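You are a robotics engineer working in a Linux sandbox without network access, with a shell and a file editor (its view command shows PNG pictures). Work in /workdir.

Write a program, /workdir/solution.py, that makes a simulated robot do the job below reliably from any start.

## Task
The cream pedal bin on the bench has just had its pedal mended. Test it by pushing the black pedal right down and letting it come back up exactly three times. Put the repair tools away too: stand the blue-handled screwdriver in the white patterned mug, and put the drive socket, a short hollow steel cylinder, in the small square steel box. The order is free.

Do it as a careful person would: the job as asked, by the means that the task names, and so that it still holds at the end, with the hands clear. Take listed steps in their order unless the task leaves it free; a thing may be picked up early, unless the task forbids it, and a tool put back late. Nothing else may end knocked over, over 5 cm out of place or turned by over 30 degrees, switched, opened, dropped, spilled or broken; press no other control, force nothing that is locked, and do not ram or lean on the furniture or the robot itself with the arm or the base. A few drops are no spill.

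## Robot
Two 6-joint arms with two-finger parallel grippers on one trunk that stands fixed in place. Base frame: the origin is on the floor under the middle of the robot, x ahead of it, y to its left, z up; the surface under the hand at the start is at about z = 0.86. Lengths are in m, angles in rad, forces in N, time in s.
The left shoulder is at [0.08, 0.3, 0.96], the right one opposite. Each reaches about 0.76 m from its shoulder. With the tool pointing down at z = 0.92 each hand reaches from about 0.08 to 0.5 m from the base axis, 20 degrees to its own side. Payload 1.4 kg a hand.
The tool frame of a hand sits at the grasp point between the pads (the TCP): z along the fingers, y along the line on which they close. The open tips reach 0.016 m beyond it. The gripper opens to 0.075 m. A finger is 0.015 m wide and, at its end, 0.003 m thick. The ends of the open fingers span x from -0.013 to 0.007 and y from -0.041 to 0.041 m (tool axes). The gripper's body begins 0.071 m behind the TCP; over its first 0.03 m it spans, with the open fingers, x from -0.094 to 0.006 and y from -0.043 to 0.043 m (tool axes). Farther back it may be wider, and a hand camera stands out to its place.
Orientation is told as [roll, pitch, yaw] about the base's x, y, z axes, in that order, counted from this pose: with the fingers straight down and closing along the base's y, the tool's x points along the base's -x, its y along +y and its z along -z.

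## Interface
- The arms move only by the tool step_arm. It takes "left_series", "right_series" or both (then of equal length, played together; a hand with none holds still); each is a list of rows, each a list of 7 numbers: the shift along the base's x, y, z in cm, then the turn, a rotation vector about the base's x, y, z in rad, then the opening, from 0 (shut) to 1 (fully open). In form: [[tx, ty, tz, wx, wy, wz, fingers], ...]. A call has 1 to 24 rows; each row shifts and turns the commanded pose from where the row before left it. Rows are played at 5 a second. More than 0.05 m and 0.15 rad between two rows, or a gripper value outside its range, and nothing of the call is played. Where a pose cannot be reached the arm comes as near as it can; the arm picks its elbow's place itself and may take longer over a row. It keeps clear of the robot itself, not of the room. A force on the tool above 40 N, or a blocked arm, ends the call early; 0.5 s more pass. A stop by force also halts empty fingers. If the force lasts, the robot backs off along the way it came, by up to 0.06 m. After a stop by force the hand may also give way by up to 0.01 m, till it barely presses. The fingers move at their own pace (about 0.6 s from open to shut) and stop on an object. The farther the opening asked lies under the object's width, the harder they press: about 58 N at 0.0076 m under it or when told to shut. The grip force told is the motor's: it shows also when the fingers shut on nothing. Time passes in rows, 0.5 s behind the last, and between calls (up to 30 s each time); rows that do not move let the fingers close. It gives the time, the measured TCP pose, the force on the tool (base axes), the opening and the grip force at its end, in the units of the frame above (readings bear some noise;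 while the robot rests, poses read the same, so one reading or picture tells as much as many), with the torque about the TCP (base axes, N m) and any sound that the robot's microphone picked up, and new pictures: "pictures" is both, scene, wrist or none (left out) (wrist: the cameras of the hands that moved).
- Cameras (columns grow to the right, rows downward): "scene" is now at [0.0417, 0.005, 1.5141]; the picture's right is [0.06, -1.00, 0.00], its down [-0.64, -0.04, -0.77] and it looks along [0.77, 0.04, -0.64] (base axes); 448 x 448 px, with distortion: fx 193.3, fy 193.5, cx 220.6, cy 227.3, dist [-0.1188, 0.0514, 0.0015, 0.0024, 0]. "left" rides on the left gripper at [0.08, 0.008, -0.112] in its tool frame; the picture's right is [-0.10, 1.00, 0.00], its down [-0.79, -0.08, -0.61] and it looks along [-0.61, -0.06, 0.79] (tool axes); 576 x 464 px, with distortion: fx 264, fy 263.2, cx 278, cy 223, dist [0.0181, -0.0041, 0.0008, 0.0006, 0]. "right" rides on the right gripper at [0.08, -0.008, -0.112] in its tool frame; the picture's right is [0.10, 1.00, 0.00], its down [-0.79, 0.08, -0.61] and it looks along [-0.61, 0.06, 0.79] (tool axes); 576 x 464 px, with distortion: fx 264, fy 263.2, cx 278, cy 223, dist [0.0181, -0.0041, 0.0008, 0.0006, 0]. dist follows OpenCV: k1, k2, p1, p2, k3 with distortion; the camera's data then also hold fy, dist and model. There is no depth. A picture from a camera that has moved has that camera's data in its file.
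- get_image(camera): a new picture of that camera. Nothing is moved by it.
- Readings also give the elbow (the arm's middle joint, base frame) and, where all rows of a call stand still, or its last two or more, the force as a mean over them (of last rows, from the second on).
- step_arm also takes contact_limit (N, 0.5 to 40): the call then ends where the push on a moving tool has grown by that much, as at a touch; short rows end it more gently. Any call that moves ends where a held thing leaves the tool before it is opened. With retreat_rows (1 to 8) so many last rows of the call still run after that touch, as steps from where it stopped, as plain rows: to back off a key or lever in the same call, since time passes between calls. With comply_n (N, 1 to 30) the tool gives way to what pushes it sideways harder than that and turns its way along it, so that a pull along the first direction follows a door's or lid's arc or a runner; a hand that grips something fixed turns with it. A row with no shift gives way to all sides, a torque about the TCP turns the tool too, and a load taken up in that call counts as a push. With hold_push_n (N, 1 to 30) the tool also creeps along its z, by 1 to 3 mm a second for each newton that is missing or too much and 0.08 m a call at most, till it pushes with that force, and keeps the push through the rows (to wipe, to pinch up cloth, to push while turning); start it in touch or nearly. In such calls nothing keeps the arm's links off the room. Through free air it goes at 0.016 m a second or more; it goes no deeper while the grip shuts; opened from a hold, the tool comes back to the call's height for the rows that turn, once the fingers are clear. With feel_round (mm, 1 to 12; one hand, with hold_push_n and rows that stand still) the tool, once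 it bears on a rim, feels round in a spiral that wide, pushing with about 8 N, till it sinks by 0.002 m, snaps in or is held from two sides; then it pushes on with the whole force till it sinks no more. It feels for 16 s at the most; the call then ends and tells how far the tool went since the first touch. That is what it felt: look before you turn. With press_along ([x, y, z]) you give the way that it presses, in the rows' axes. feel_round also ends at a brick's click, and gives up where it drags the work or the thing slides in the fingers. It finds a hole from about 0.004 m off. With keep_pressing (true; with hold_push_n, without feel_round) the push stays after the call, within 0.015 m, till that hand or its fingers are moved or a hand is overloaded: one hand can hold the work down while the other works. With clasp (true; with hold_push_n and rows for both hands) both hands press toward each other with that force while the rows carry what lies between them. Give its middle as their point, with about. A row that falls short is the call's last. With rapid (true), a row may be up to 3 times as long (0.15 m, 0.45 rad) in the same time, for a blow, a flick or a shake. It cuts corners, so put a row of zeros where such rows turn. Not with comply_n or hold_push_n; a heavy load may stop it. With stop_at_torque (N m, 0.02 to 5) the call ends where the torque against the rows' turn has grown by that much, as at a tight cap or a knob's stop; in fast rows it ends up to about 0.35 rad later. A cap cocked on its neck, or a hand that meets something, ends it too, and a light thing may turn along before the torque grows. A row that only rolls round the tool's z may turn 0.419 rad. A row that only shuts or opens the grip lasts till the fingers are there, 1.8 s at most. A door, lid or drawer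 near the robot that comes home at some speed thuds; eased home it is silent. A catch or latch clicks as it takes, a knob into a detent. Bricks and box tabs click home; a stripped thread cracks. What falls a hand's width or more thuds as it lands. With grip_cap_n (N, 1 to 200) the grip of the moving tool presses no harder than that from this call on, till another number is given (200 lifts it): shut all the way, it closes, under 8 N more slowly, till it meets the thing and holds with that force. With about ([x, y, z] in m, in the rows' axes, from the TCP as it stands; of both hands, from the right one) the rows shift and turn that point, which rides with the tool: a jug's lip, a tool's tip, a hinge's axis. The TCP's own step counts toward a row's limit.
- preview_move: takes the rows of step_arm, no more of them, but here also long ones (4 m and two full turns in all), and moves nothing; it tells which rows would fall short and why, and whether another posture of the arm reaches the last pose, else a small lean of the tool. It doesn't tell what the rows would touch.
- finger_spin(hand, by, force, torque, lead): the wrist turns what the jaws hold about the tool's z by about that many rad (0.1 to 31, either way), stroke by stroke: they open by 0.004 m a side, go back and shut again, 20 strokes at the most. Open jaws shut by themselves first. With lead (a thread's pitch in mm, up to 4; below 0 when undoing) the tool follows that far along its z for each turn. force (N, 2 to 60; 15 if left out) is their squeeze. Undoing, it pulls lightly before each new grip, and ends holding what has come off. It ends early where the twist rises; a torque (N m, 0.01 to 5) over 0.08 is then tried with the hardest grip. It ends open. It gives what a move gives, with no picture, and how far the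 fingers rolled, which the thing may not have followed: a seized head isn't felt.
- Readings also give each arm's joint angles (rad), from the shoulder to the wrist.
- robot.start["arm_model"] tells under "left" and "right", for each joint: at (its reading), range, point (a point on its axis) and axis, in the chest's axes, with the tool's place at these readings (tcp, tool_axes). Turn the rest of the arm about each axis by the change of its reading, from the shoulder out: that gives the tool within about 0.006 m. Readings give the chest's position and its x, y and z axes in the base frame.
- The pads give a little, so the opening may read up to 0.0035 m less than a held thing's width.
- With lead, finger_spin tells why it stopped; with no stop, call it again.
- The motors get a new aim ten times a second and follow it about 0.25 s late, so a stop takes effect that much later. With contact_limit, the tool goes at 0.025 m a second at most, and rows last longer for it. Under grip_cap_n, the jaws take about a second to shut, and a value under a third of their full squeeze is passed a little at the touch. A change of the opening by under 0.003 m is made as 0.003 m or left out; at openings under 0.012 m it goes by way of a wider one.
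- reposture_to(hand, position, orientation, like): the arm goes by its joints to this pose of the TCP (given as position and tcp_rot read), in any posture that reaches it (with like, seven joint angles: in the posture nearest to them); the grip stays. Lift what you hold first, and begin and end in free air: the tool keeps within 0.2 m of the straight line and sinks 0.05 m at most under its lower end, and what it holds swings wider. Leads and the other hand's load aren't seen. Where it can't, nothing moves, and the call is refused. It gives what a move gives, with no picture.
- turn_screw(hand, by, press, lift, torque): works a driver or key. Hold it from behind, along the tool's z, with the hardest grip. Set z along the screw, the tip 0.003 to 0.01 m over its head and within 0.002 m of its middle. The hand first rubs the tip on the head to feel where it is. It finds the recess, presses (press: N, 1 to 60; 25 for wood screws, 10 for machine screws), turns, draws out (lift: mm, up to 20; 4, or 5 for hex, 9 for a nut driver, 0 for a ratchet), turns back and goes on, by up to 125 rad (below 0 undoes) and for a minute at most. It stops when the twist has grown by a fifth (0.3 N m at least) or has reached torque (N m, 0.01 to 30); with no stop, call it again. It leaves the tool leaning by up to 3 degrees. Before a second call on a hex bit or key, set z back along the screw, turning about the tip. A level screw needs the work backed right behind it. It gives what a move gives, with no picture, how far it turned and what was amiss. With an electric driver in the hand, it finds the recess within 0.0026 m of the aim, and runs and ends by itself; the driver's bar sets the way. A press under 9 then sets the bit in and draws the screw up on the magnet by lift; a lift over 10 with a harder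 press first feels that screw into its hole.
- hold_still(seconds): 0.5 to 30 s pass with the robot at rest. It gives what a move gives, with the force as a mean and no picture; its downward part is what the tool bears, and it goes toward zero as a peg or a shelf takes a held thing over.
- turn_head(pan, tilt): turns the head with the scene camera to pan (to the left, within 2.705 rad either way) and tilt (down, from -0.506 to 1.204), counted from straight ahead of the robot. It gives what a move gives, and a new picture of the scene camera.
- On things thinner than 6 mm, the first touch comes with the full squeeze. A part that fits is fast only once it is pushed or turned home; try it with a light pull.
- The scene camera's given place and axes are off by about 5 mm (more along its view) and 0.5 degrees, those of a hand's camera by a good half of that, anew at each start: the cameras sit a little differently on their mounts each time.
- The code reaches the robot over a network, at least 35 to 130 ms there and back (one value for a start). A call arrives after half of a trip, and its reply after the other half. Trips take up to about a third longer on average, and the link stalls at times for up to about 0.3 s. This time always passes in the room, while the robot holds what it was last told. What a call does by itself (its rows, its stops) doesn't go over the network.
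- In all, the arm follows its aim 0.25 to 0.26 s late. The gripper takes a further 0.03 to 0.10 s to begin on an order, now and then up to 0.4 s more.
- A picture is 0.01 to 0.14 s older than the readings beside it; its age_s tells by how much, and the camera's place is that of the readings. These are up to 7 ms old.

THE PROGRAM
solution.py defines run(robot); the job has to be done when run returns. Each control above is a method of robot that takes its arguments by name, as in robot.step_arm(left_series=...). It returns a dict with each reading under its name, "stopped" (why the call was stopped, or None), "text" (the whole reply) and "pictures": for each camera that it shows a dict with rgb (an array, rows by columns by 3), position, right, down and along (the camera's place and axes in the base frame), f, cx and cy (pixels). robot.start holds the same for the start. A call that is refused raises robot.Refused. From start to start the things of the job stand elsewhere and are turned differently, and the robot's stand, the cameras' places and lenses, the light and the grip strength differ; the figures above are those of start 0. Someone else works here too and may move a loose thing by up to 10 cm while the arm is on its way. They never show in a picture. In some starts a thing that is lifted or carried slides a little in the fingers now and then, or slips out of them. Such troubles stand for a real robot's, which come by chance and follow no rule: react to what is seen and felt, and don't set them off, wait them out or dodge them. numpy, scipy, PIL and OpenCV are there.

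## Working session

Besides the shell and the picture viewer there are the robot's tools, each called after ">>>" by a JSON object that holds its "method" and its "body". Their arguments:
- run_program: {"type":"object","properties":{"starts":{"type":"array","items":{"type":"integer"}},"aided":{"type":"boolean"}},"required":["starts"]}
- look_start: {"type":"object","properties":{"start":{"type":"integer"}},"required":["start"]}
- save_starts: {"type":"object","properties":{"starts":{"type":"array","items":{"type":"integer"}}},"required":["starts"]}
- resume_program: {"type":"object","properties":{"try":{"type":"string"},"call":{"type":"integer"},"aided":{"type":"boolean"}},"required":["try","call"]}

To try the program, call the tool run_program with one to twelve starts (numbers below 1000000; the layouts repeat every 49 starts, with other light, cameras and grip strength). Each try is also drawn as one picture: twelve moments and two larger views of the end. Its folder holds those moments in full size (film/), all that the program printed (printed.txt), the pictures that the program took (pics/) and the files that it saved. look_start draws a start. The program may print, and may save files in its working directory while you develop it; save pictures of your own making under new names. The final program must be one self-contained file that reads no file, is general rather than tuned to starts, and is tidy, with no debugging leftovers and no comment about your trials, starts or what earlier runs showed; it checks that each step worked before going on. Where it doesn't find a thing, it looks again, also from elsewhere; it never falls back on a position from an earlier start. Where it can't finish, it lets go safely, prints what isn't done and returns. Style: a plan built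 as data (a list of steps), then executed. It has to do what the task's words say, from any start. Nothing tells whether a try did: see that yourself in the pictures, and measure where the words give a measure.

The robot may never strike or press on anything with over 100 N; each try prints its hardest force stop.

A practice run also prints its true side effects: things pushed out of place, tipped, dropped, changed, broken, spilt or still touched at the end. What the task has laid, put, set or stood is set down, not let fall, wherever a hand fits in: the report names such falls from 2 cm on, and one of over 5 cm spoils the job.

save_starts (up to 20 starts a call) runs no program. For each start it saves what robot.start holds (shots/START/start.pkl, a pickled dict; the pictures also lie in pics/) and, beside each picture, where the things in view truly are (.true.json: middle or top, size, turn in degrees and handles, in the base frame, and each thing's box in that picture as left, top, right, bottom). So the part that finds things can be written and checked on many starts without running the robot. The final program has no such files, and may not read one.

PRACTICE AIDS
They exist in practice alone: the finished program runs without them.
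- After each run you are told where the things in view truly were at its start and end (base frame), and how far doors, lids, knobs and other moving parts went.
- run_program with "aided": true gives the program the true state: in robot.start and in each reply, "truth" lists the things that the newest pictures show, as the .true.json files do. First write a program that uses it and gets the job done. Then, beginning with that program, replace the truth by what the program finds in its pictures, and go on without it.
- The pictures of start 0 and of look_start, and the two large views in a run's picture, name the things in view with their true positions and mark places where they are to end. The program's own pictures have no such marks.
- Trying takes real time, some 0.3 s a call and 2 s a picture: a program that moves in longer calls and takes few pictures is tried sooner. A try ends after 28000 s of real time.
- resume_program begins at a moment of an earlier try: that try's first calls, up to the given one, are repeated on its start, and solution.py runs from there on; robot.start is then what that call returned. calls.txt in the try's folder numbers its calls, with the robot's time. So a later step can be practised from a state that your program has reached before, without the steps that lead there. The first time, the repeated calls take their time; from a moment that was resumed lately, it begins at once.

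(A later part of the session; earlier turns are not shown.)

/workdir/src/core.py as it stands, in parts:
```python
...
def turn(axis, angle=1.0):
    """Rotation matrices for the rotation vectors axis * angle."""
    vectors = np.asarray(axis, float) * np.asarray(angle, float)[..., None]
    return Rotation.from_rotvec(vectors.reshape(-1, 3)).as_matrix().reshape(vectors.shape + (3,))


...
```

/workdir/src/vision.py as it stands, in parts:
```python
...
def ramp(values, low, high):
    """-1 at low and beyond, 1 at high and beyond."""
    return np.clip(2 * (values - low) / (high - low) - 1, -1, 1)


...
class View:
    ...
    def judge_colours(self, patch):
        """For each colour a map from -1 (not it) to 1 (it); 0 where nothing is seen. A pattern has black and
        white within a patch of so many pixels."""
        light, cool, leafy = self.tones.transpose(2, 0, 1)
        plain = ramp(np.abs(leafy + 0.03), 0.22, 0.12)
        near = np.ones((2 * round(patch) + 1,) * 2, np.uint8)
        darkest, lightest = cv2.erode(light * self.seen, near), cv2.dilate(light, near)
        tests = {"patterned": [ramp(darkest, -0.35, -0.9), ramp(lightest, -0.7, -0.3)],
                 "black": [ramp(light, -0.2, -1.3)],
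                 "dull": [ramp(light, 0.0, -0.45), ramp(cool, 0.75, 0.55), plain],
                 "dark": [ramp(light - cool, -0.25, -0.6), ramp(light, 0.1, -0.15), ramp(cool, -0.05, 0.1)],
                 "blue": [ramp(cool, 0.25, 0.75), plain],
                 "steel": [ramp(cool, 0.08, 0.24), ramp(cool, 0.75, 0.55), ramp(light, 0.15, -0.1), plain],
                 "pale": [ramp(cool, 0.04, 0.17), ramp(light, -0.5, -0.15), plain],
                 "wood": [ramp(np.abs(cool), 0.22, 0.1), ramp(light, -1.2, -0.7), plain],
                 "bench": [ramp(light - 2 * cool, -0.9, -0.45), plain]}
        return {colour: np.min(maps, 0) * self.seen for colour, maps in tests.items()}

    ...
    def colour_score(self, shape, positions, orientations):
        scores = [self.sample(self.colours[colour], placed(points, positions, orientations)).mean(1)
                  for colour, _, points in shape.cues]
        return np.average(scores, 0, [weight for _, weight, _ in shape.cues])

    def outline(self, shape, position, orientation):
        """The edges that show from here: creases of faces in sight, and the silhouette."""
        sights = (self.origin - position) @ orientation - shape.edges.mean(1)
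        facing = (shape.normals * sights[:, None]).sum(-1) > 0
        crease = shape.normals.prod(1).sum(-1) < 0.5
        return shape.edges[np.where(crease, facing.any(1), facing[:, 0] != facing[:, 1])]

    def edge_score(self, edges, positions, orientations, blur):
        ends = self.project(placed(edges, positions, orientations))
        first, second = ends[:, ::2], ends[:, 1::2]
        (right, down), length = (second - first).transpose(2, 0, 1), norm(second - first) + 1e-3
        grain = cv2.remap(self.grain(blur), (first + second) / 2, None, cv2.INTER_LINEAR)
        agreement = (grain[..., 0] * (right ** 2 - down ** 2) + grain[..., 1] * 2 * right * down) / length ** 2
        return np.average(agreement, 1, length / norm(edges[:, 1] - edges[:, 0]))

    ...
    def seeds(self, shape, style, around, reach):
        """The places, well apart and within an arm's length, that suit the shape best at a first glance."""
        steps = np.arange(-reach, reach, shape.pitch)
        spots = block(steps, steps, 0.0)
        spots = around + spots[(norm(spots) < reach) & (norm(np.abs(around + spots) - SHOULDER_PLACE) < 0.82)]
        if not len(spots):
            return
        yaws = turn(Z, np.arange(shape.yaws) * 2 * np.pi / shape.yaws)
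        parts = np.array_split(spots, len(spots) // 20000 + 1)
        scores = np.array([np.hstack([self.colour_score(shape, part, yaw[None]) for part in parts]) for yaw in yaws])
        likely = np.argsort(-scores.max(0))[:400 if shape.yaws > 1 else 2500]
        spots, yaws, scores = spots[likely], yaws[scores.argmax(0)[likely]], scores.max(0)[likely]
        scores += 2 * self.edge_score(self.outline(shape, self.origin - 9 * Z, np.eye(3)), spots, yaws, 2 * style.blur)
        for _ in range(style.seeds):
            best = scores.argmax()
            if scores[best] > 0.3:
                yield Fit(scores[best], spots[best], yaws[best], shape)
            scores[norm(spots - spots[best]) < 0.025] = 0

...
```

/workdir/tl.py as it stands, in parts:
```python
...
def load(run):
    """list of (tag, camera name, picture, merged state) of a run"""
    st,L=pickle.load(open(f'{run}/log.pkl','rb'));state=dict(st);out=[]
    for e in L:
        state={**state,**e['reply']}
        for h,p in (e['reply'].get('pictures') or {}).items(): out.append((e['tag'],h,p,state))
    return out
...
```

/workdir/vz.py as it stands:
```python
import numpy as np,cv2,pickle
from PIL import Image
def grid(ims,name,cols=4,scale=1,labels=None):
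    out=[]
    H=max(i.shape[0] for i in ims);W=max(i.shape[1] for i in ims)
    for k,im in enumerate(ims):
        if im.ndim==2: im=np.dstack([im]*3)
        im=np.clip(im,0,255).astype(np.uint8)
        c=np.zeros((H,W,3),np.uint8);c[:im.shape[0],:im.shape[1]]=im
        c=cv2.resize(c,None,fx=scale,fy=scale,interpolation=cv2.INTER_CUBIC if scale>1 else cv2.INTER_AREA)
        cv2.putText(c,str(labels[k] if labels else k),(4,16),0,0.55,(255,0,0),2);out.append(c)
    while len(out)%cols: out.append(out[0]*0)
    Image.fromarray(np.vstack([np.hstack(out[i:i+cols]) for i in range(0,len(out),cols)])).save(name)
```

>>> {"method": "run_program", "body": {"starts": [30,4,9,11,14,20,22,27,34,38,42,48], "aided": true}}

```text
start 30: the program ran to its end; ended at 49 s after 33 calls; force stops 0; side effects: none; picture: runs/028_start30/film.png
truly, at the start (base frame, m): pedal middle [0.559, 0.05, 0.899], turned to -0.0 degrees (shut 0.0, open 6.0); 70 mm blue screwdriver middle [0.448, 0.214, 0.873], turned -142.0 degrees; 19 mm drive socket middle [0.424, -0.037, 0.875], turned 86.0 degrees; steel back box top [0.512, -0.151, 0.863], turned -24.0 degrees; steel back box middle [0.512, -0.151, 0.872], turned -24.0 degrees; voltage pen middle [0.62, -0.288, 0.87], turned 85.0 degrees; patterned mug middle [0.697, 0.277, 0.913], turned 18.0 degrees; pedal bin middle [0.709, 0.05, 1.032], turned -90.0 degrees
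truly, at the end (base frame, m): pedal middle [0.559, 0.05, 0.899], turned to -0.0 degrees (shut 0.0, open 6.0); 70 mm blue screwdriver middle [0.448, 0.214, 0.873], turned -142.0 degrees; site mug top [0.679, 0.271, 0.866], turned 18.0 degrees; 19 mm drive socket middle [0.419, -0.023, 0.872], turned 121.0 degrees; steel back box top [0.512, -0.151, 0.863], turned -24.0 degrees; steel back box middle [0.512, -0.151, 0.872], turned -24.0 degrees; stud finder switch middle [0.408, 0.67, 0.893], turned to -0.0 degrees (shut 0.0, open 40.0); stud finder middle [0.41, 0.67, 0.874], turned -80.0 degrees; voltage pen middle [0.62, -0.288, 0.87], turned 85.0 degrees; pedal bin middle [0.709, 0.05, 1.032], turned -90.0 degrees; extractor nozzle middle [0.351, 0.977, 0.889], turned 1.0 degrees; pedal bin lid middle [0.708, 0.05, 1.223], turned to -0.0 degrees (shut 0.0, open 94.0)
truly, parts that move: pedal turns from 0 (shut) to 6 (open) degrees: -0 at the start, -0 to -0 on the way, -0 at the end; pedal bin lid turns from 0 (shut) to 94 (open) degrees: -0 at the start, -0 to -0 on the way, -0 at the end; stud finder switch turns from 0 (shut) to 40 (open) degrees: -0 at the start, -0 to -0 on the way, -0 at the end
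All done.

start 4: the program ran to its end; ended at 51 s after 33 calls; force stops 0; side effects: none; picture: runs/028_start4/film.png
truly, at the start (base frame, m): pedal middle [0.6, -0.068, 0.899], turned to -0.0 degrees (shut 0.0, open 6.0); 70 mm blue screwdriver middle [0.449, 0.048, 0.873], turned -66.0 degrees; site mug top [0.753, 0.189, 0.866], turned 162.0 degrees; 19 mm drive socket middle [0.524, -0.113, 0.875], turned 37.0 degrees; steel back box middle [0.535, -0.407, 0.872], turned -102.0 degrees; stud finder middle [0.51, 0.52, 0.874], turned -80.0 degrees; voltage pen middle [0.661, -0.406, 0.87], turned 85.0 degrees; voltage pen switch middle [0.656, -0.459, 0.884], turned to -0.0 degrees (shut 0.0, open 40.0); patterned mug middle [0.735, 0.195, 0.913], turned 162.0 degrees; pedal bin middle [0.75, -0.068, 1.032], turned -90.0 degrees
truly, at the end (base frame, m): pedal middle [0.6, -0.068, 0.899], turned to -0.0 degrees (shut 0.0, open 6.0); 70 mm blue screwdriver middle [0.449, 0.048, 0.873], turned -66.0 degrees; site mug top [0.753, 0.189, 0.866], turned 162.0 degrees; 19 mm drive socket middle [0.551, -0.156, 0.872], turned -139.0 degrees; steel back box top [0.535, -0.407, 0.863], turned -102.0 degrees; steel back box middle [0.535, -0.407, 0.872], turned -102.0 degrees; pedal bin middle [0.75, -0.068, 1.032], turned -90.0 degrees; voltage pen middle [0.661, -0.406, 0.87], turned 85.0 degrees; stud finder middle [0.51, 0.52, 0.874], turned -80.0 degrees; extractor nozzle middle [0.451, 0.827, 0.889], turned 1.0 degrees; pedal bin lid middle [0.749, -0.068, 1.223], turned to -0.0 degrees (shut 0.0, open 94.0); patterned mug middle [0.735, 0.195, 0.913], turned 162.0 degrees
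truly, parts that move: pedal turns from 0 (shut) to 6 (open) degrees: -0 at the start, -0 to -0 on the way, -0 at the end; voltage pen switch turns from 0 (shut) to 40 (open) degrees: -0 at the start, -0 to -0 on the way, -0 at the end; pedal bin lid turns from 0 (shut) to 94 (open) degrees: -0 at the start, -0 to -0 on the way, -0 at the end
All done.

start 9: the program ran to its end; ended at 50 s after 33 calls; force stops 0; side effects: none; picture: runs/028_start9/film.png
truly, at the start (base frame, m): pedal middle [0.6, -0.042, 0.899], turned to -0.0 degrees (shut 0.0, open 6.0); 70 mm blue screwdriver middle [0.422, 0.263, 0.873], turned 105.0 degrees; site mug top [0.638, 0.29, 0.866], turned -20.0 degrees; 19 mm drive socket middle [0.422, -0.104, 0.875], turned 17.0 degrees; steel back box top [0.539, -0.221, 0.863], turned -135.0 degrees; steel back box middle [0.539, -0.221, 0.872], turned -135.0 degrees; voltage pen middle [0.661, -0.38, 0.87], turned 85.0 degrees; voltage pen switch middle [0.656, -0.433, 0.884], turned to -0.0 degrees (shut 0.0, open 40.0); patterned mug middle [0.656, 0.284, 0.913], turned -20.0 degrees; pedal bin middle [0.75, -0.042, 1.032], turned -90.0 degrees
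truly, at the end (base frame, m): pedal middle [0.6, -0.042, 0.899], turned to -0.0 degrees (shut 0.0, open 6.0); 70 mm blue screwdriver middle [0.422, 0.263, 0.873], turned 105.0 degrees; 19 mm drive socket middle [0.434, -0.09, 0.872], turned -52.0 degrees; steel back box top [0.539, -0.221, 0.863], turned -135.0 degrees; steel back box middle [0.539, -0.221, 0.872], turned -135.0 degrees; stud finder switch middle [0.508, 0.62, 0.893], turned to -0.0 degrees (shut 0.0, open 40.0); stud finder middle [0.51, 0.62, 0.874], turned -80.0 degrees; pedal bin middle [0.75, -0.042, 1.032], turned -90.0 degrees; voltage pen middle [0.661, -0.38, 0.87], turned 85.0 degrees; extractor nozzle middle [0.451, 0.927, 0.889], turned 1.0 degrees
truly, parts that move: pedal turns from 0 (shut) to 6 (open) degrees: -0 at the start, -0 to -0 on the way, -0 at the end; voltage pen switch turns from 0 (shut) to 40 (open) degrees: -0 at the start, -0 to -0 on the way, -0 at the end; pedal bin lid turns from 0 (shut) to 94 (open) degrees: -0 at the start, -0 to -0 on the way, -0 at the end; stud finder switch turns from 0 (shut) to 40 (open) degrees: -0 at the start, -0 to -0 on the way, -0 at the end
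All done.

start 11: the program ran to its end; ended at 49 s after 33 calls; force stops 0; side effects: none; picture: runs/028_start11/film.png
truly, at the start (base frame, m): pedal middle [0.6, 0.014, 0.899], turned to -0.0 degrees (shut 0.0, open 6.0); 70 mm blue screwdriver middle [0.457, 0.154, 0.873], turned -11.0 degrees; site mug top [0.716, 0.327, 0.866], turned -58.0 degrees; 19 mm drive socket middle [0.434, -0.036, 0.875], turned -180.0 degrees; steel back box top [0.462, -0.159, 0.863], turned -101.0 degrees; steel back box middle [0.462, -0.159, 0.872], turned -101.0 degrees; voltage pen middle [0.661, -0.324, 0.87], turned 85.0 degrees; patterned mug middle [0.726, 0.311, 0.913], turned -58.0 degrees
truly, at the end (base frame, m): pedal middle [0.6, 0.014, 0.899], turned to -0.0 degrees (shut 0.0, open 6.0); 70 mm blue screwdriver middle [0.457, 0.154, 0.873], turned -11.0 degrees; site mug top [0.716, 0.327, 0.866], turned -58.0 degrees; 19 mm drive socket middle [0.421, 0.02, 0.872], turned -71.0 degrees; steel back box top [0.462, -0.159, 0.863], turned -101.0 degrees; steel back box middle [0.462, -0.159, 0.872], turned -101.0 degrees; stud finder middle [0.51, 0.57, 0.874], turned -80.0 degrees; pedal bin middle [0.75, 0.014, 1.032], turned -90.0 degrees; extractor nozzle middle [0.451, 0.877, 0.889], turned 1.0 degrees; voltage pen middle [0.661, -0.324, 0.87], turned 85.0 degrees
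truly, parts that move: pedal turns from 0 (shut) to 6 (open) degrees: -0 at the start, -0 to -0 on the way, -0 at the end; pedal bin lid turns from 0 (shut) to 94 (open) degrees: -0 at the start, -0 to -0 on the way, -0 at the end; stud finder switch turns from 0 (shut) to 40 (open) degrees: -0 at the start, -0 to -0 on the way, -0 at the end
All done.

start 14: the program ran to its end; ended at 47 s after 32 calls; force stops 0; side effects: none; picture: runs/028_start14/film.png
truly, at the start (base frame, m): pedal middle [0.6, -0.137, 0.899], turned to -0.0 degrees (shut 0.0, open 6.0); 70 mm blue screwdriver middle [0.459, 0.032, 0.873], turned 55.0 degrees; 19 mm drive socket middle [0.524, -0.203, 0.875], turned -49.0 degrees; steel back box top [0.516, -0.462, 0.863], turned -155.0 degrees; steel back box middle [0.516, -0.462, 0.872], turned -155.0 degrees; stud finder middle [0.51, 0.57, 0.874], turned -80.0 degrees; voltage pen middle [0.661, -0.475, 0.87], turned 85.0 degrees; patterned mug middle [0.659, 0.118, 0.913], turned 131.0 degrees; voltage pen switch middle [0.656, -0.528, 0.884], turned to -0.0 degrees (shut 0.0, open 40.0); pedal bin middle [0.75, -0.137, 1.032], turned -90.0 degrees
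truly, at the end (base frame, m): pedal middle [0.6, -0.137, 0.899], turned to -0.0 degrees (shut 0.0, open 6.0); 70 mm blue screwdriver middle [0.459, 0.032, 0.873], turned 55.0 degrees; site mug top [0.671, 0.104, 0.866], turned 131.0 degrees; 19 mm drive socket middle [0.482, -0.227, 0.872], turned -44.0 degrees; steel back box top [0.516, -0.462, 0.863], turned -155.0 degrees; steel back box middle [0.516, -0.462, 0.872], turned -155.0 degrees; pedal bin middle [0.75, -0.137, 1.032], turned -90.0 degrees; voltage pen middle [0.661, -0.475, 0.87], turned 85.0 degrees; stud finder switch middle [0.508, 0.57, 0.893], turned to -0.0 degrees (shut 0.0, open 40.0); stud finder middle [0.51, 0.57, 0.874], turned -80.0 degrees; patterned mug middle [0.659, 0.118, 0.913], turned 131.0 degrees; pedal bin lid middle [0.749, -0.137, 1.223], turned to -0.0 degrees (shut 0.0, open 94.0)
truly, parts that move: pedal turns from 0 (shut) to 6 (open) degrees: -0 at the start, -0 to -0 on the way, -0 at the end; voltage pen switch turns from 0 (shut) to 40 (open) degrees: -0 at the start, -0 to -0 on the way, -0 at the end; stud finder switch turns from 0 (shut) to 40 (open) degrees: -0 at the start, -0 to -0 on the way, -0 at the end; pedal bin lid turns from 0 (shut) to 94 (open) degrees: -0 at the start, -0 to -0 on the way, -0 at the end
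All done.

start 20: the program ran to its end; ended at 49 s after 33 calls; force stops 0; side effects: none; picture: runs/028_start20/film.png
truly, at the start (base frame, m): pedal middle [0.6, 0.012, 0.899], turned to -0.0 degrees (shut 0.0, open 6.0); 70 mm blue screwdriver middle [0.451, 0.199, 0.873], turned 96.0 degrees; site mug top [0.631, 0.3, 0.866], turned 125.0 degrees; 19 mm drive socket middle [0.478, -0.123, 0.875], turned -51.0 degrees; steel back box top [0.58, -0.297, 0.863], turned -79.0 degrees; steel back box middle [0.58, -0.297, 0.872], turned -79.0 degrees; patterned mug middle [0.62, 0.315, 0.913], turned 125.0 degrees; voltage pen middle [0.661, -0.326, 0.87], turned 85.0 degrees; stud finder middle [0.51, 0.57, 0.874], turned -80.0 degrees
truly, at the end (base frame, m): pedal middle [0.6, 0.012, 0.899], turned to -0.0 degrees (shut 0.0, open 6.0); 70 mm blue screwdriver middle [0.451, 0.199, 0.873], turned 96.0 degrees; site mug top [0.631, 0.3, 0.866], turned 125.0 degrees; 19 mm drive socket middle [0.457, -0.143, 0.875], turned -40.0 degrees; steel back box top [0.58, -0.297, 0.863], turned -79.0 degrees; steel back box middle [0.58, -0.297, 0.872], turned -79.0 degrees; voltage pen middle [0.661, -0.326, 0.87], turned 85.0 degrees; stud finder middle [0.51, 0.57, 0.874], turned -80.0 degrees; pedal bin middle [0.75, 0.012, 1.032], turned -90.0 degrees; extractor nozzle middle [0.451, 0.877, 0.889], turned 1.0 degrees; pedal bin lid middle [0.749, 0.012, 1.223], turned to -0.0 degrees (shut 0.0, open 94.0)
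truly, parts that move: pedal turns from 0 (shut) to 6 (open) degrees: -0 at the start, -0 to -0 on the way, -0 at the end; pedal bin lid turns from 0 (shut) to 94 (open) degrees: -0 at the start, -0 to -0 on the way, -0 at the end; stud finder switch turns from 0 (shut) to 40 (open) degrees: -0 at the start, -0 to -0 on the way, -0 at the end; voltage pen switch turns from 0 (shut) to 40 (open) degrees: -0 at the start, -0 to -0 on the way, -0 at the end
All done.

start 22: the program ran to its end; ended at 50 s after 32 calls; force stops 0; side effects: none; picture: runs/028_start22/film.png
truly, at the start (base frame, m): pedal middle [0.55, 0.089, 0.899], turned to -0.0 degrees (shut 0.0, open 6.0); 70 mm blue screwdriver middle [0.451, 0.249, 0.873], turned 82.0 degrees; site mug top [0.632, 0.331, 0.866], turned 129.0 degrees; 19 mm drive socket middle [0.378, 0.05, 0.875], turned -136.0 degrees; steel back box top [0.469, -0.038, 0.863], turned 73.0 degrees; voltage pen middle [0.611, -0.249, 0.87], turned 85.0 degrees; patterned mug middle [0.62, 0.345, 0.913], turned 129.0 degrees; steel back box middle [0.469, -0.038, 0.872], turned 73.0 degrees; stud finder middle [0.46, 0.57, 0.874], turned -80.0 degrees; pedal bin middle [0.7, 0.089, 1.032], turned -90.0 degrees
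truly, at the end (base frame, m): pedal middle [0.55, 0.089, 0.899], turned to -0.0 degrees (shut 0.0, open 6.0); 70 mm blue screwdriver middle [0.451, 0.249, 0.873], turned 82.0 degrees; site mug top [0.632, 0.331, 0.866], turned 129.0 degrees; 19 mm drive socket middle [0.372, 0.057, 0.872], turned -23.0 degrees; steel back box top [0.469, -0.038, 0.863], turned 73.0 degrees; steel back box middle [0.469, -0.038, 0.872], turned 73.0 degrees; stud finder middle [0.46, 0.57, 0.874], turned -80.0 degrees; extractor nozzle middle [0.401, 0.877, 0.889], turned 1.0 degrees; pedal bin middle [0.7, 0.089, 1.032], turned -90.0 degrees; voltage pen middle [0.611, -0.249, 0.87], turned 85.0 degrees; laser stand crank middle [0.528, 0.87, 1.023], turned to -0.0 degrees (shut 0.0, open 1080.0); patterned mug middle [0.62, 0.345, 0.913], turned 129.0 degrees
truly, parts that move: pedal turns from 0 (shut) to 6 (open) degrees: -0 at the start, -0 to -0 on the way, -0 at the end; laser stand crank turns from 0 (shut) to 1080 (open) degrees: -0 at the start, -0 to -0 on the way, -0 at the end; pedal bin lid turns from 0 (shut) to 94 (open) degrees: -0 at the start, -0 to -0 on the way, -0 at the end; laser switch turns from 0 (shut) to 40 (open) degrees: -0 at the start, -0 to -0 on the way, -0 at the end; stud finder switch turns from 0 (shut) to 40 (open) degrees: -0 at the start, -0 to -0 on the way, -0 at the end
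All done.

start 27: the program ran to its end; ended at 48 s after 31 calls; force stops 0; side effects: none; picture: runs/028_start27/film.png
truly, at the start (base frame, m): pedal middle [0.465, -0.536, 0.899], turned to -0.0 degrees (shut 0.0, open 6.0); 70 mm blue screwdriver middle [0.561, -0.176, 0.873], turned 21.0 degrees; 19 mm drive socket middle [0.406, -0.431, 0.875], turned -83.0 degrees; steel back box top [0.319, -0.657, 0.863], turned -131.0 degrees; steel back box middle [0.319, -0.657, 0.872], turned -131.0 degrees; voltage pen middle [0.27, -0.818, 0.87], turned 40.0 degrees; pedal bin middle [0.571, -0.642, 1.032], turned -135.0 degrees
truly, at the end (base frame, m): pedal middle [0.465, -0.536, 0.899], turned to -0.0 degrees (shut 0.0, open 6.0); 70 mm blue screwdriver middle [0.561, -0.176, 0.873], turned 21.0 degrees; site mug top [0.711, -0.407, 0.866], turned 156.0 degrees; 19 mm drive socket middle [0.344, -0.475, 0.872], turned -7.0 degrees; steel back box top [0.319, -0.657, 0.863], turned -131.0 degrees; steel back box middle [0.319, -0.657, 0.872], turned -131.0 degrees; pedal bin middle [0.571, -0.642, 1.032], turned -135.0 degrees; voltage pen middle [0.27, -0.818, 0.87], turned 40.0 degrees; patterned mug middle [0.694, -0.399, 0.913], turned 156.0 degrees; pedal bin lid middle [0.571, -0.641, 1.223], turned to -0.0 degrees (shut 0.0, open 94.0)
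truly, parts that move: pedal turns from 0 (shut) to 6 (open) degrees: -0 at the start, -0 to -0 on the way, -0 at the end; pedal bin lid turns from 0 (shut) to 94 (open) degrees: -0 at the start, -0 to -0 on the way, -0 at the end
All done.

start 34: the program ran to its end; ended at 47 s after 33 calls; force stops 0; side effects: none; picture: runs/028_start34/film.png
truly, at the start (base frame, m): pedal middle [0.527, -0.05, 0.899], turned to -0.0 degrees (shut 0.0, open 6.0); 70 mm blue screwdriver middle [0.457, 0.072, 0.873], turned -90.0 degrees; 19 mm drive socket middle [0.425, -0.127, 0.875], turned 61.0 degrees; steel back box top [0.487, -0.249, 0.863], turned 92.0 degrees; steel back box middle [0.487, -0.249, 0.872], turned 92.0 degrees; patterned mug middle [0.591, 0.323, 0.913], turned 66.0 degrees; voltage pen middle [0.588, -0.388, 0.87], turned 85.0 degrees; stud finder middle [0.51, 0.57, 0.874], turned -80.0 degrees; pedal bin middle [0.677, -0.05, 1.032], turned -90.0 degrees
truly, at the end (base frame, m): pedal middle [0.527, -0.05, 0.899], turned to -0.0 degrees (shut 0.0, open 6.0); 70 mm blue screwdriver middle [0.457, 0.072, 0.873], turned -90.0 degrees; site mug top [0.584, 0.306, 0.866], turned 66.0 degrees; 19 mm drive socket middle [0.406, -0.147, 0.875], turned -158.0 degrees; steel back box top [0.487, -0.249, 0.863], turned 92.0 degrees; steel back box middle [0.487, -0.249, 0.872], turned 92.0 degrees; stud finder switch middle [0.508, 0.57, 0.893], turned to -0.0 degrees (shut 0.0, open 40.0); stud finder middle [0.51, 0.57, 0.874], turned -80.0 degrees; voltage pen middle [0.588, -0.388, 0.87], turned 85.0 degrees; pedal bin middle [0.677, -0.05, 1.032], turned -90.0 degrees; extractor nozzle middle [0.451, 0.877, 0.889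], turned 1.0 degrees; pedal bin lid middle [0.676, -0.05, 1.223], turned to -0.0 degrees (shut 0.0, open 94.0)
truly, parts that move: pedal turns from 0 (shut) to 6 (open) degrees: -0 at the start, -0 to -0 on the way, -0 at the end; pedal bin lid turns from 0 (shut) to 94 (open) degrees: -0 at the start, -0 to -0 on the way, -0 at the end; voltage pen switch turns from 0 (shut) to 40 (open) degrees: -0 at the start, -0 to -0 on the way, -0 at the end; stud finder switch turns from 0 (shut) to 40 (open) degrees: -0 at the start, -0 to -0 on the way, -0 at the end
All done.

start 38: the program ran to its end; ended at 48 s after 33 calls; force stops 0; side effects: none; picture: runs/028_start38/film.png
truly, at the start (base frame, m): pedal middle [0.612, -0.05, 0.899], turned to -0.0 degrees (shut 0.0, open 6.0); 70 mm blue screwdriver middle [0.478, 0.243, 0.873], turned -83.0 degrees; site mug top [0.736, 0.225, 0.866], turned -27.0 degrees; 19 mm drive socket middle [0.376, -0.129, 0.875], turned 148.0 degrees; steel back box top [0.481, -0.289, 0.863], turned 32.0 degrees; steel back box middle [0.481, -0.289, 0.872], turned 32.0 degrees; stud finder middle [0.46, 0.57, 0.874], turned -80.0 degrees; voltage pen middle [0.673, -0.388, 0.87], turned 85.0 degrees; patterned mug middle [0.753, 0.216, 0.913], turned -27.0 degrees; pedal bin middle [0.762, -0.05, 1.032], turned -90.0 degrees
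truly, at the end (base frame, m): pedal middle [0.612, -0.05, 0.899], turned to -0.0 degrees (shut 0.0, open 6.0); 70 mm blue screwdriver middle [0.478, 0.243, 0.873], turned -83.0 degrees; site mug top [0.736, 0.225, 0.866], turned -27.0 degrees; 19 mm drive socket middle [0.352, -0.217, 0.872], turned 37.0 degrees; steel back box top [0.481, -0.289, 0.863], turned 32.0 degrees; steel back box middle [0.481, -0.289, 0.872], turned 32.0 degrees; stud finder middle [0.46, 0.57, 0.874], turned -80.0 degrees; extractor nozzle middle [0.401, 0.877, 0.889], turned 1.0 degrees; voltage pen middle [0.673, -0.388, 0.87], turned 85.0 degrees; voltage pen switch middle [0.668, -0.441, 0.884], turned to -0.0 degrees (shut 0.0, open 40.0)
truly, parts that move: pedal turns from 0 (shut) to 6 (open) degrees: -0 at the start, -0 to -0 on the way, -0 at the end; stud finder switch turns from 0 (shut) to 40 (open) degrees: -0 at the start, -0 to -0 on the way, -0 at the end; pedal bin lid turns from 0 (shut) to 94 (open) degrees: -0 at the start, -0 to -0 on the way, -0 at the end; voltage pen switch turns from 0 (shut) to 40 (open) degrees: -0 at the start, -0 to -0 on the way, -0 at the end
All done.

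start 42: the program ran to its end; ended at 50 s after 32 calls; force stops 0; side effects: none; picture: runs/028_start42/film.png
truly, at the start (base frame, m): pedal middle [0.622, -0.1, 0.899], turned to -0.0 degrees (shut 0.0, open 6.0); 70 mm blue screwdriver middle [0.489, 0.228, 0.873], turned 66.0 degrees; site mug top [0.715, 0.248, 0.866], turned 178.0 degrees; 19 mm drive socket middle [0.534, -0.164, 0.875], turned 110.0 degrees; steel back box top [0.521, -0.357, 0.863], turned -118.0 degrees; steel back box middle [0.521, -0.357, 0.872], turned -118.0 degrees; stud finder middle [0.46, 0.52, 0.874], turned -80.0 degrees; patterned mug middle [0.696, 0.249, 0.913], turned 178.0 degrees; voltage pen middle [0.683, -0.438, 0.87], turned 85.0 degrees; voltage pen switch middle [0.678, -0.491, 0.884], turned to -0.0 degrees (shut 0.0, open 40.0); pedal bin middle [0.772, -0.1, 1.032], turned -90.0 degrees
truly, at the end (base frame, m): pedal middle [0.622, -0.1, 0.899], turned to -0.0 degrees (shut 0.0, open 6.0); 70 mm blue screwdriver middle [0.489, 0.228, 0.873], turned 66.0 degrees; site mug top [0.715, 0.248, 0.866], turned 178.0 degrees; 19 mm drive socket middle [0.542, -0.153, 0.872], turned 82.0 degrees; steel back box top [0.521, -0.357, 0.863], turned -118.0 degrees; steel back box middle [0.521, -0.357, 0.872], turned -118.0 degrees; stud finder middle [0.46, 0.52, 0.874], turned -80.0 degrees; pedal bin middle [0.772, -0.1, 1.032], turned -90.0 degrees; extractor nozzle middle [0.401, 0.827, 0.889], turned 1.0 degrees; voltage pen middle [0.683, -0.438, 0.87], turned 85.0 degrees; pedal bin lid middle [0.771, -0.1, 1.223], turned to -0.0 degrees (shut 0.0, open 94.0); line laser middle [0.58, 0.82, 0.97], turned -90.0 degrees
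truly, parts that move: pedal turns from 0 (shut) to 6 (open) degrees: -0 at the start, -0 to -0 on the way, -0 at the end; voltage pen switch turns from 0 (shut) to 40 (open) degrees: -0 at the start, -0 to -0 on the way, -0 at the end; pedal bin lid turns from 0 (shut) to 94 (open) degrees: -0 at the start, -0 to -0 on the way, -0 at the end
All done.

start 48: the program ran to its end; ended at 45 s after 32 calls; force stops 0; side effects: none; picture: runs/028_start48/film.png
truly, at the start (base frame, m): pedal middle [0.589, -0.15, 0.899], turned to -0.0 degrees (shut 0.0, open 6.0); 70 mm blue screwdriver middle [0.465, 0.213, 0.873], turned -17.0 degrees; site mug top [0.737, 0.099, 0.866], turned 12.0 degrees; 19 mm drive socket middle [0.506, -0.273, 0.875], turned 91.0 degrees; steel back box middle [0.557, -0.353, 0.872], turned -178.0 degrees; stud finder switch middle [0.408, 0.47, 0.893], turned to -0.0 degrees (shut 0.0, open 40.0); stud finder middle [0.41, 0.47, 0.874], turned -80.0 degrees; voltage pen middle [0.65, -0.488, 0.87], turned 85.0 degrees; voltage pen switch middle [0.645, -0.541, 0.884], turned to -0.0 degrees (shut 0.0, open 40.0); pedal bin middle [0.739, -0.15, 1.032], turned -90.0 degrees; patterned mug middle [0.755, 0.103, 0.913], turned 12.0 degrees
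truly, at the end (base frame, m): pedal middle [0.589, -0.15, 0.899], turned to -0.0 degrees (shut 0.0, open 6.0); 70 mm blue screwdriver middle [0.465, 0.213, 0.873], turned -17.0 degrees; site mug top [0.737, 0.099, 0.866], turned 12.0 degrees; 19 mm drive socket middle [0.517, -0.273, 0.872], turned 91.0 degrees; steel back box top [0.557, -0.353, 0.863], turned -178.0 degrees; steel back box middle [0.557, -0.353, 0.872], turned -178.0 degrees; stud finder switch middle [0.408, 0.47, 0.893], turned to -0.0 degrees (shut 0.0, open 40.0); stud finder middle [0.41, 0.47, 0.874], turned -80.0 degrees; voltage pen middle [0.65, -0.488, 0.87], turned 85.0 degrees; pedal bin middle [0.739, -0.15, 1.032], turned -90.0 degrees; voltage pen switch middle [0.645, -0.541, 0.884], turned to -0.0 degrees (shut 0.0, open 40.0); line laser middle [0.53, 0.77, 0.97], turned -90.0 degrees; pedal bin lid middle [0.738, -0.15, 1.223], turned to -0.0 degrees (shut 0.0, open 94.0)
truly, parts that move: pedal turns from 0 (shut) to 6 (open) degrees: -0 at the start, -0 to -0 on the way, -0 at the end; stud finder switch turns from 0 (shut) to 40 (open) degrees: -0 at the start, -0 to -0 on the way, -0 at the end; voltage pen switch turns from 0 (shut) to 40 (open) degrees: -0 at the start, -0 to -0 on the way, -0 at the end; pedal bin lid turns from 0 (shut) to 94 (open) degrees: -0 at the start, -0 to -0 on the way, -0 at the end
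All done.
```

```bash
cd /workdir; export OMP_NUM_THREADS=1 OPENBLAS_NUM_THREADS=1; python - <<'E'
import pickle,glob,numpy as np
np.set_printoptions(precision=4,suppress=True)
for r in sorted(glob.glob('runs/028*')):
    N=pickle.load(open(r+'/notes.pkl','rb'))
    print(r[-7:],[round(n[2],4) for i,n in N if n[0]=='higher'],[(n[5][0],round(n[5][1][0],2)) for i,n in N if n[0]=='grasp'],[round(n[2][1][2],3) for i,n in N if n[0]=='spot'])
E
python - <<'E'
p='/workdir/src/vision.py';s=open(p).read()
def rep(a,b,n=1):
    global s
    assert s.count(a)>=1,a
    s=s.replace(a,b) if n==0 else s.replace(a,b,n)
a=s.index('        yaws = turn(Z, np.arange(shape.yaws)');b=s.index('        for _ in range(style.seeds):')
s=s[:a]+'''        parts, tries = np.array_split(spots, len(spots) // 20000 + 1), []
        for yaw in turn(Z, np.arange(shape.yaws) * 2 * np.pi / shape.yaws):
            coloured = np.hstack([self.colour_score(shape, part, yaw[None]) for part in parts])
            likely = np.argsort(-coloured)[:2500 // min(shape.yaws, 8)]
            edges = self.outline(shape, spots[likely[0]], yaw)
            scores = coloured[likely] + 2 * self.edge_score(edges, spots[likely], yaw[None], 2 * style.blur)
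            tries.append((scores, spots[likely], np.tile(yaw, (len(likely), 1, 1))))
        scores, spots, yaws = map(np.concatenate, zip(*tries))
'''+s[b:]
rep('''"dull": [ramp(light, 0.0, -0.45), ramp(cool, 0.75, 0.55), plain],''','''"dull": [ramp(light - cool, 0.0, -0.4), ramp(cool, 0.75, 0.55), plain],''')
open(p,'w').write(s)
E
sed -i 's/G(\[i\[0\] for i in I\],.viz\/a.png.,8,0.85/G([i[0] for i in I],"viz\/a.png",12,0.6/' /tmp/ly.py; time python /tmp/ly.py '027*' '028*' | cut -c1-62 | paste - - 
```

```text
start11 [np.float64(0.0074)] [(array([ 0.0028, -0.0004,  0.0016]), np.float64(-0.34))] [np.float64(0.863), np.float64(0.869)]
start14 [np.float64(0.004)] [(array([-0.0014,  0.0006,  0.003 ]), np.float64(-0.28))] [np.float64(0.877), np.float64(0.875)]
start20 [np.float64(0.0072)] [(array([0.0025, 0.0001, 0.0011]), np.float64(-0.46))] [np.float64(0.867), np.float64(0.864)]
start22 [np.float64(0.0041)] [(array([-0.0009,  0.0005,  0.0028]), np.float64(-0.31))] [np.float64(0.873), np.float64(0.873)]
start27 [np.float64(0.0003)] [(array([-0.0028,  0.0009,  0.0028]), np.float64(-0.22))] [np.float64(0.873), np.float64(0.875)]
start30 [np.float64(0.01)] [(array([ 0.0033, -0.0004,  0.0021]), np.float64(-0.33))] [np.float64(0.858), np.float64(0.867)]
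start34 [np.float64(0.0056)] [(array([0.0001, 0.0005, 0.0023]), np.float64(-0.25))] [np.float64(0.87), np.float64(0.87)]
start38 [np.float64(0.0036)] [(array([-0.0003, -0.0002,  0.0021]), np.float64(-0.24))] [np.float64(0.871), np.float64(0.87)]
_start4 [np.float64(0.0084)] [(array([0.0007, 0.0006, 0.0028]), np.float64(-0.31))] [np.float64(0.87), np.float64(0.869)]
start42 [np.float64(-0.0019)] [(array([-0.0054, -0.0011,  0.0044]), np.float64(-0.29))] [np.float64(0.877), np.float64(0.878)]
start48 [np.float64(0.0083)] [(array([ 0.0023, -0.0022,  0.0028]), np.float64(-0.38))] [np.float64(0.868), np.float64(0.868)]
_start9 [np.float64(0.0066)] [(array([ 0.0007, -0.0006,  0.003 ]), np.float64(-0.38))] [np.float64(0.873), np.float64(0.873)]
1 s tilt 90 | 0.00 / 0.14 | 0.13 / 0.25 | 0.00 / 0.40 [0.005 0	1 r tilt 90 | 0.14 / 0.17 | 0.00 / 0.21 | 0.49 / 0.27 [ 0.003 
1 r tilt 90 | 0.00 / 0.11 | 0.00 / 0.16 | 0.50 / 0.24 [-0.002 	1 r tilt 90 | 0.24 / 0.29 | 0.29 / 0.38 | 0.41 / 0.15 [-0.001 
17 s tilt 90 | 0.30 / 0.20 | 0.35 / 0.21 | 0.52 / 0.33 [0.004 	17 r tilt 90 | 0.34 / 0.28 | 0.38 / 0.35 | 0.52 / 0.20 [-0.003
17 r tilt 90 | 0.12 / 0.14 | 0.18 / 0.21 | 0.47 / 0.12 [-0.001	17 r tilt 90 | 0.27 / 0.40 | 0.00 / 0.42 | 0.44 / 0.27 [-0.005
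21 s tilt 90 | 0.15 / 0.18 | 0.21 / 0.19 | 0.45 / 0.36 [-0.001	21 r tilt 90 | 0.42 / 0.18 | 0.44 / 0.00 | 0.56 / 0.17 [-0.   
21 r tilt 90 | 0.00 / 0.25 | 0.23 / 0.21 | 0.52 / 0.15 [-0.005	21 r tilt 90 | 0.29 / 0.22 | 0.33 / 0.32 | 0.34 / 0.31 [ 0.001
45 s tilt 180 | 0.44 / 0.17 | 0.56 / 0.23 | 0.36 / 0.28 [0.008	45 r tilt 180 | 0.33 / 0.15 | 0.55 / 0.12 | 0.37 / 0.16 [ 0.01
45 r tilt 180 | 0.37 / 0.15 | 0.56 / 0.22 | 0.35 / 0.15 [ 0.00	45 r tilt 180 | 0.34 / 0.23 | 0.57 / 0.31 | 0.26 / 0.15 [ 0.00
11 s tilt 90 | 0.18 / 0.07 | 0.29 / 0.18 | 0.52 / 0.27 [-0.   	11 r tilt 90 | 0.35 / 0.29 | 0.35 / 0.30 | 0.61 / 0.17 [ 0.009
11 r tilt 90 | 0.22 / 0.12 | 0.23 / 0.19 | 0.44 / 0.24 [-0.   	11 r tilt 90 | 0.33 / 0.33 | 0.35 / 0.22 | 0.39 / 0.09 [ 0.008
14 s tilt 90 | 0.00 / 0.19 | 0.11 / 0.24 | 0.00 / 0.30 [-0.029	14 r tilt 90 | 0.25 / 0.10 | 0.28 / 0.15 | 0.45 / 0.23 [0.006 
14 r tilt 90 | 0.16 / 0.29 | 0.00 / 0.35 | 0.50 / 0.15 [0.001 	14 r tilt 90 | 0.15 / 0.23 | 0.00 / 0.40 | 0.45 / 0.11 [0.    
20 s tilt 180 | 0.37 / 0.14 | 0.54 / 0.24 | 0.27 / 0.26 [-0.00	20 r tilt 180 | 0.33 / 0.12 | 0.54 / 0.16 | 0.31 / 0.20 [ 0.00
20 r tilt 180 | 0.50 / 0.26 | 0.51 / 0.24 | 0.24 / 0.12 [-0.  	20 r tilt 180 | 0.43 / 0.31 | 0.49 / 0.38 | 0.23 / 0.09 [ 0.00
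22 s tilt 90 | 0.00 / 0.15 | 0.00 / 0.21 | 0.00 / 0.38	22 r tilt 90 | 0.00 / 0.12 | 0.17 / 0.18 | 0.00 / 0.20 [-0.001
22 r tilt 90 | 0.22 / 0.11 | 0.00 / 0.24 | 0.38 / 0.09 [ 0.011	22 r tilt 90 | 0.38 / 0.13 | 0.38 / 0.27 | 0.58 / 0.12 [ 0.01 
27 s tilt 90 | 0.11 / 0.18 | 0.19 / 0.22 | 0.47 / 0.31 [-0.002	27 r tilt 90 | 0.00 / 0.08 | 0.00 / 0.11 | 0.15 / 0.11 [0.004 
27 r tilt 90 | 0.09 / 0.11 | 0.21 / 0.13 | 0.39 / 0.15 [0.    	27 r tilt 90 | 0.00 / 0.12 | 0.00 / 0.25 | 0.30 / 0.11 [-0.009
30 s tilt 90 | 0.00 / 0.20 | 0.20 / 0.23 | 0.36 / 0.49 [-0.007	30 r tilt 90 | 0.44 / 0.32 | 0.46 / 0.40 | 0.50 / 0.13 [ 0.001
30 r tilt 90 | 0.35 / 0.13 | 0.37 / 0.28 | 0.51 / 0.08 [-0.003	30 r tilt 90 | 0.41 / 0.17 | 0.44 / 0.35 | 0.50 / 0.11 [ 0.007
34 s tilt 180 | 0.37 / 0.18 | 0.50 / 0.20 | 0.40 / 0.26 [ 0.00	34 r tilt 180 | 0.22 / 0.11 | 0.47 / 0.12 | 0.28 / 0.13 [-0.00
34 r tilt 180 | 0.25 / 0.14 | 0.50 / 0.28 | 0.34 / 0.09 [-0.00	34 r tilt 180 | 0.26 / 0.15 | 0.56 / 0.35 | 0.47 / 0.24 [-0.00
38 s tilt 90 | 0.14 / 0.11 | 0.26 / 0.16 | 0.44 / 0.35 [0.004 	38 r tilt 90 | 0.00 / 0.32 | 0.16 / 0.35 | 0.21 / 0.10 [ 0.005
38 r tilt 90 | 0.00 / 0.32 | 0.00 / 0.34 | 0.27 / 0.07 [-0.018	38 r tilt 90 | 0.00 / 0.36 | 0.00 / 0.41 | 0.38 / 0.15 [-0.013
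4 s tilt 90 | 0.18 / 0.15 | 0.25 / 0.22 | 0.27 / 0.39 [-0.014 	4 r tilt 90 | 0.00 / 0.07 | 0.00 / 0.11 | 0.00 / 0.21
4 r tilt 90 | 0.07 / 0.06 | 0.16 / 0.13 | 0.29 / 0.09 [-0.015 	4 r tilt 90 | 0.12 / 0.11 | 0.25 / 0.25 | 0.30 / 0.08 [-0.029 
42 s tilt 90 | 0.35 / 0.14 | 0.00 / 0.31 | 0.48 / 0.30 [-0.007	42 r tilt 90 | 0.00 / 0.04 | 0.00 / 0.11 | 0.00 / 0.09
42 r tilt 90 | 0.21 / 0.12 | 0.24 / 0.16 | 0.44 / 0.13 [-0.006	42 r tilt 90 | 0.27 / 0.19 | 0.30 / 0.37 | 0.47 / 0.10 [ 0.001
48 s tilt 90 | 0.19 / 0.14 | 0.23 / 0.21 | 0.50 / 0.32 [-0.001	48 r tilt 90 | 0.36 / 0.07 | 0.38 / 0.17 | 0.40 / 0.00 [-0.001
48 r tilt 90 | 0.39 / 0.15 | 0.40 / 0.24 | 0.43 / 0.11 [ 0.015	48 r tilt 90 | 0.40 / 0.22 | 0.42 / 0.28 | 0.41 / 0.10 [ 0.006
9 s tilt 90 | 0.00 / 0.17 | 0.17 / 0.21 | 0.23 / 0.34 [0.007 0	9 r tilt 90 | 0.08 / 0.06 | 0.14 / 0.14 | 0.41 / 0.23 [-0.01  
9 r tilt 90 | 0.36 / 0.16 | 0.37 / 0.30 | 0.43 / 0.16 [-0.006 	9 r tilt 90 | 0.39 / 0.16 | 0.43 / 0.34 | 0.49 / 0.28 [-0.004 
real	1m52.389s
user	3m32.626s
sys	0m4.999s
```

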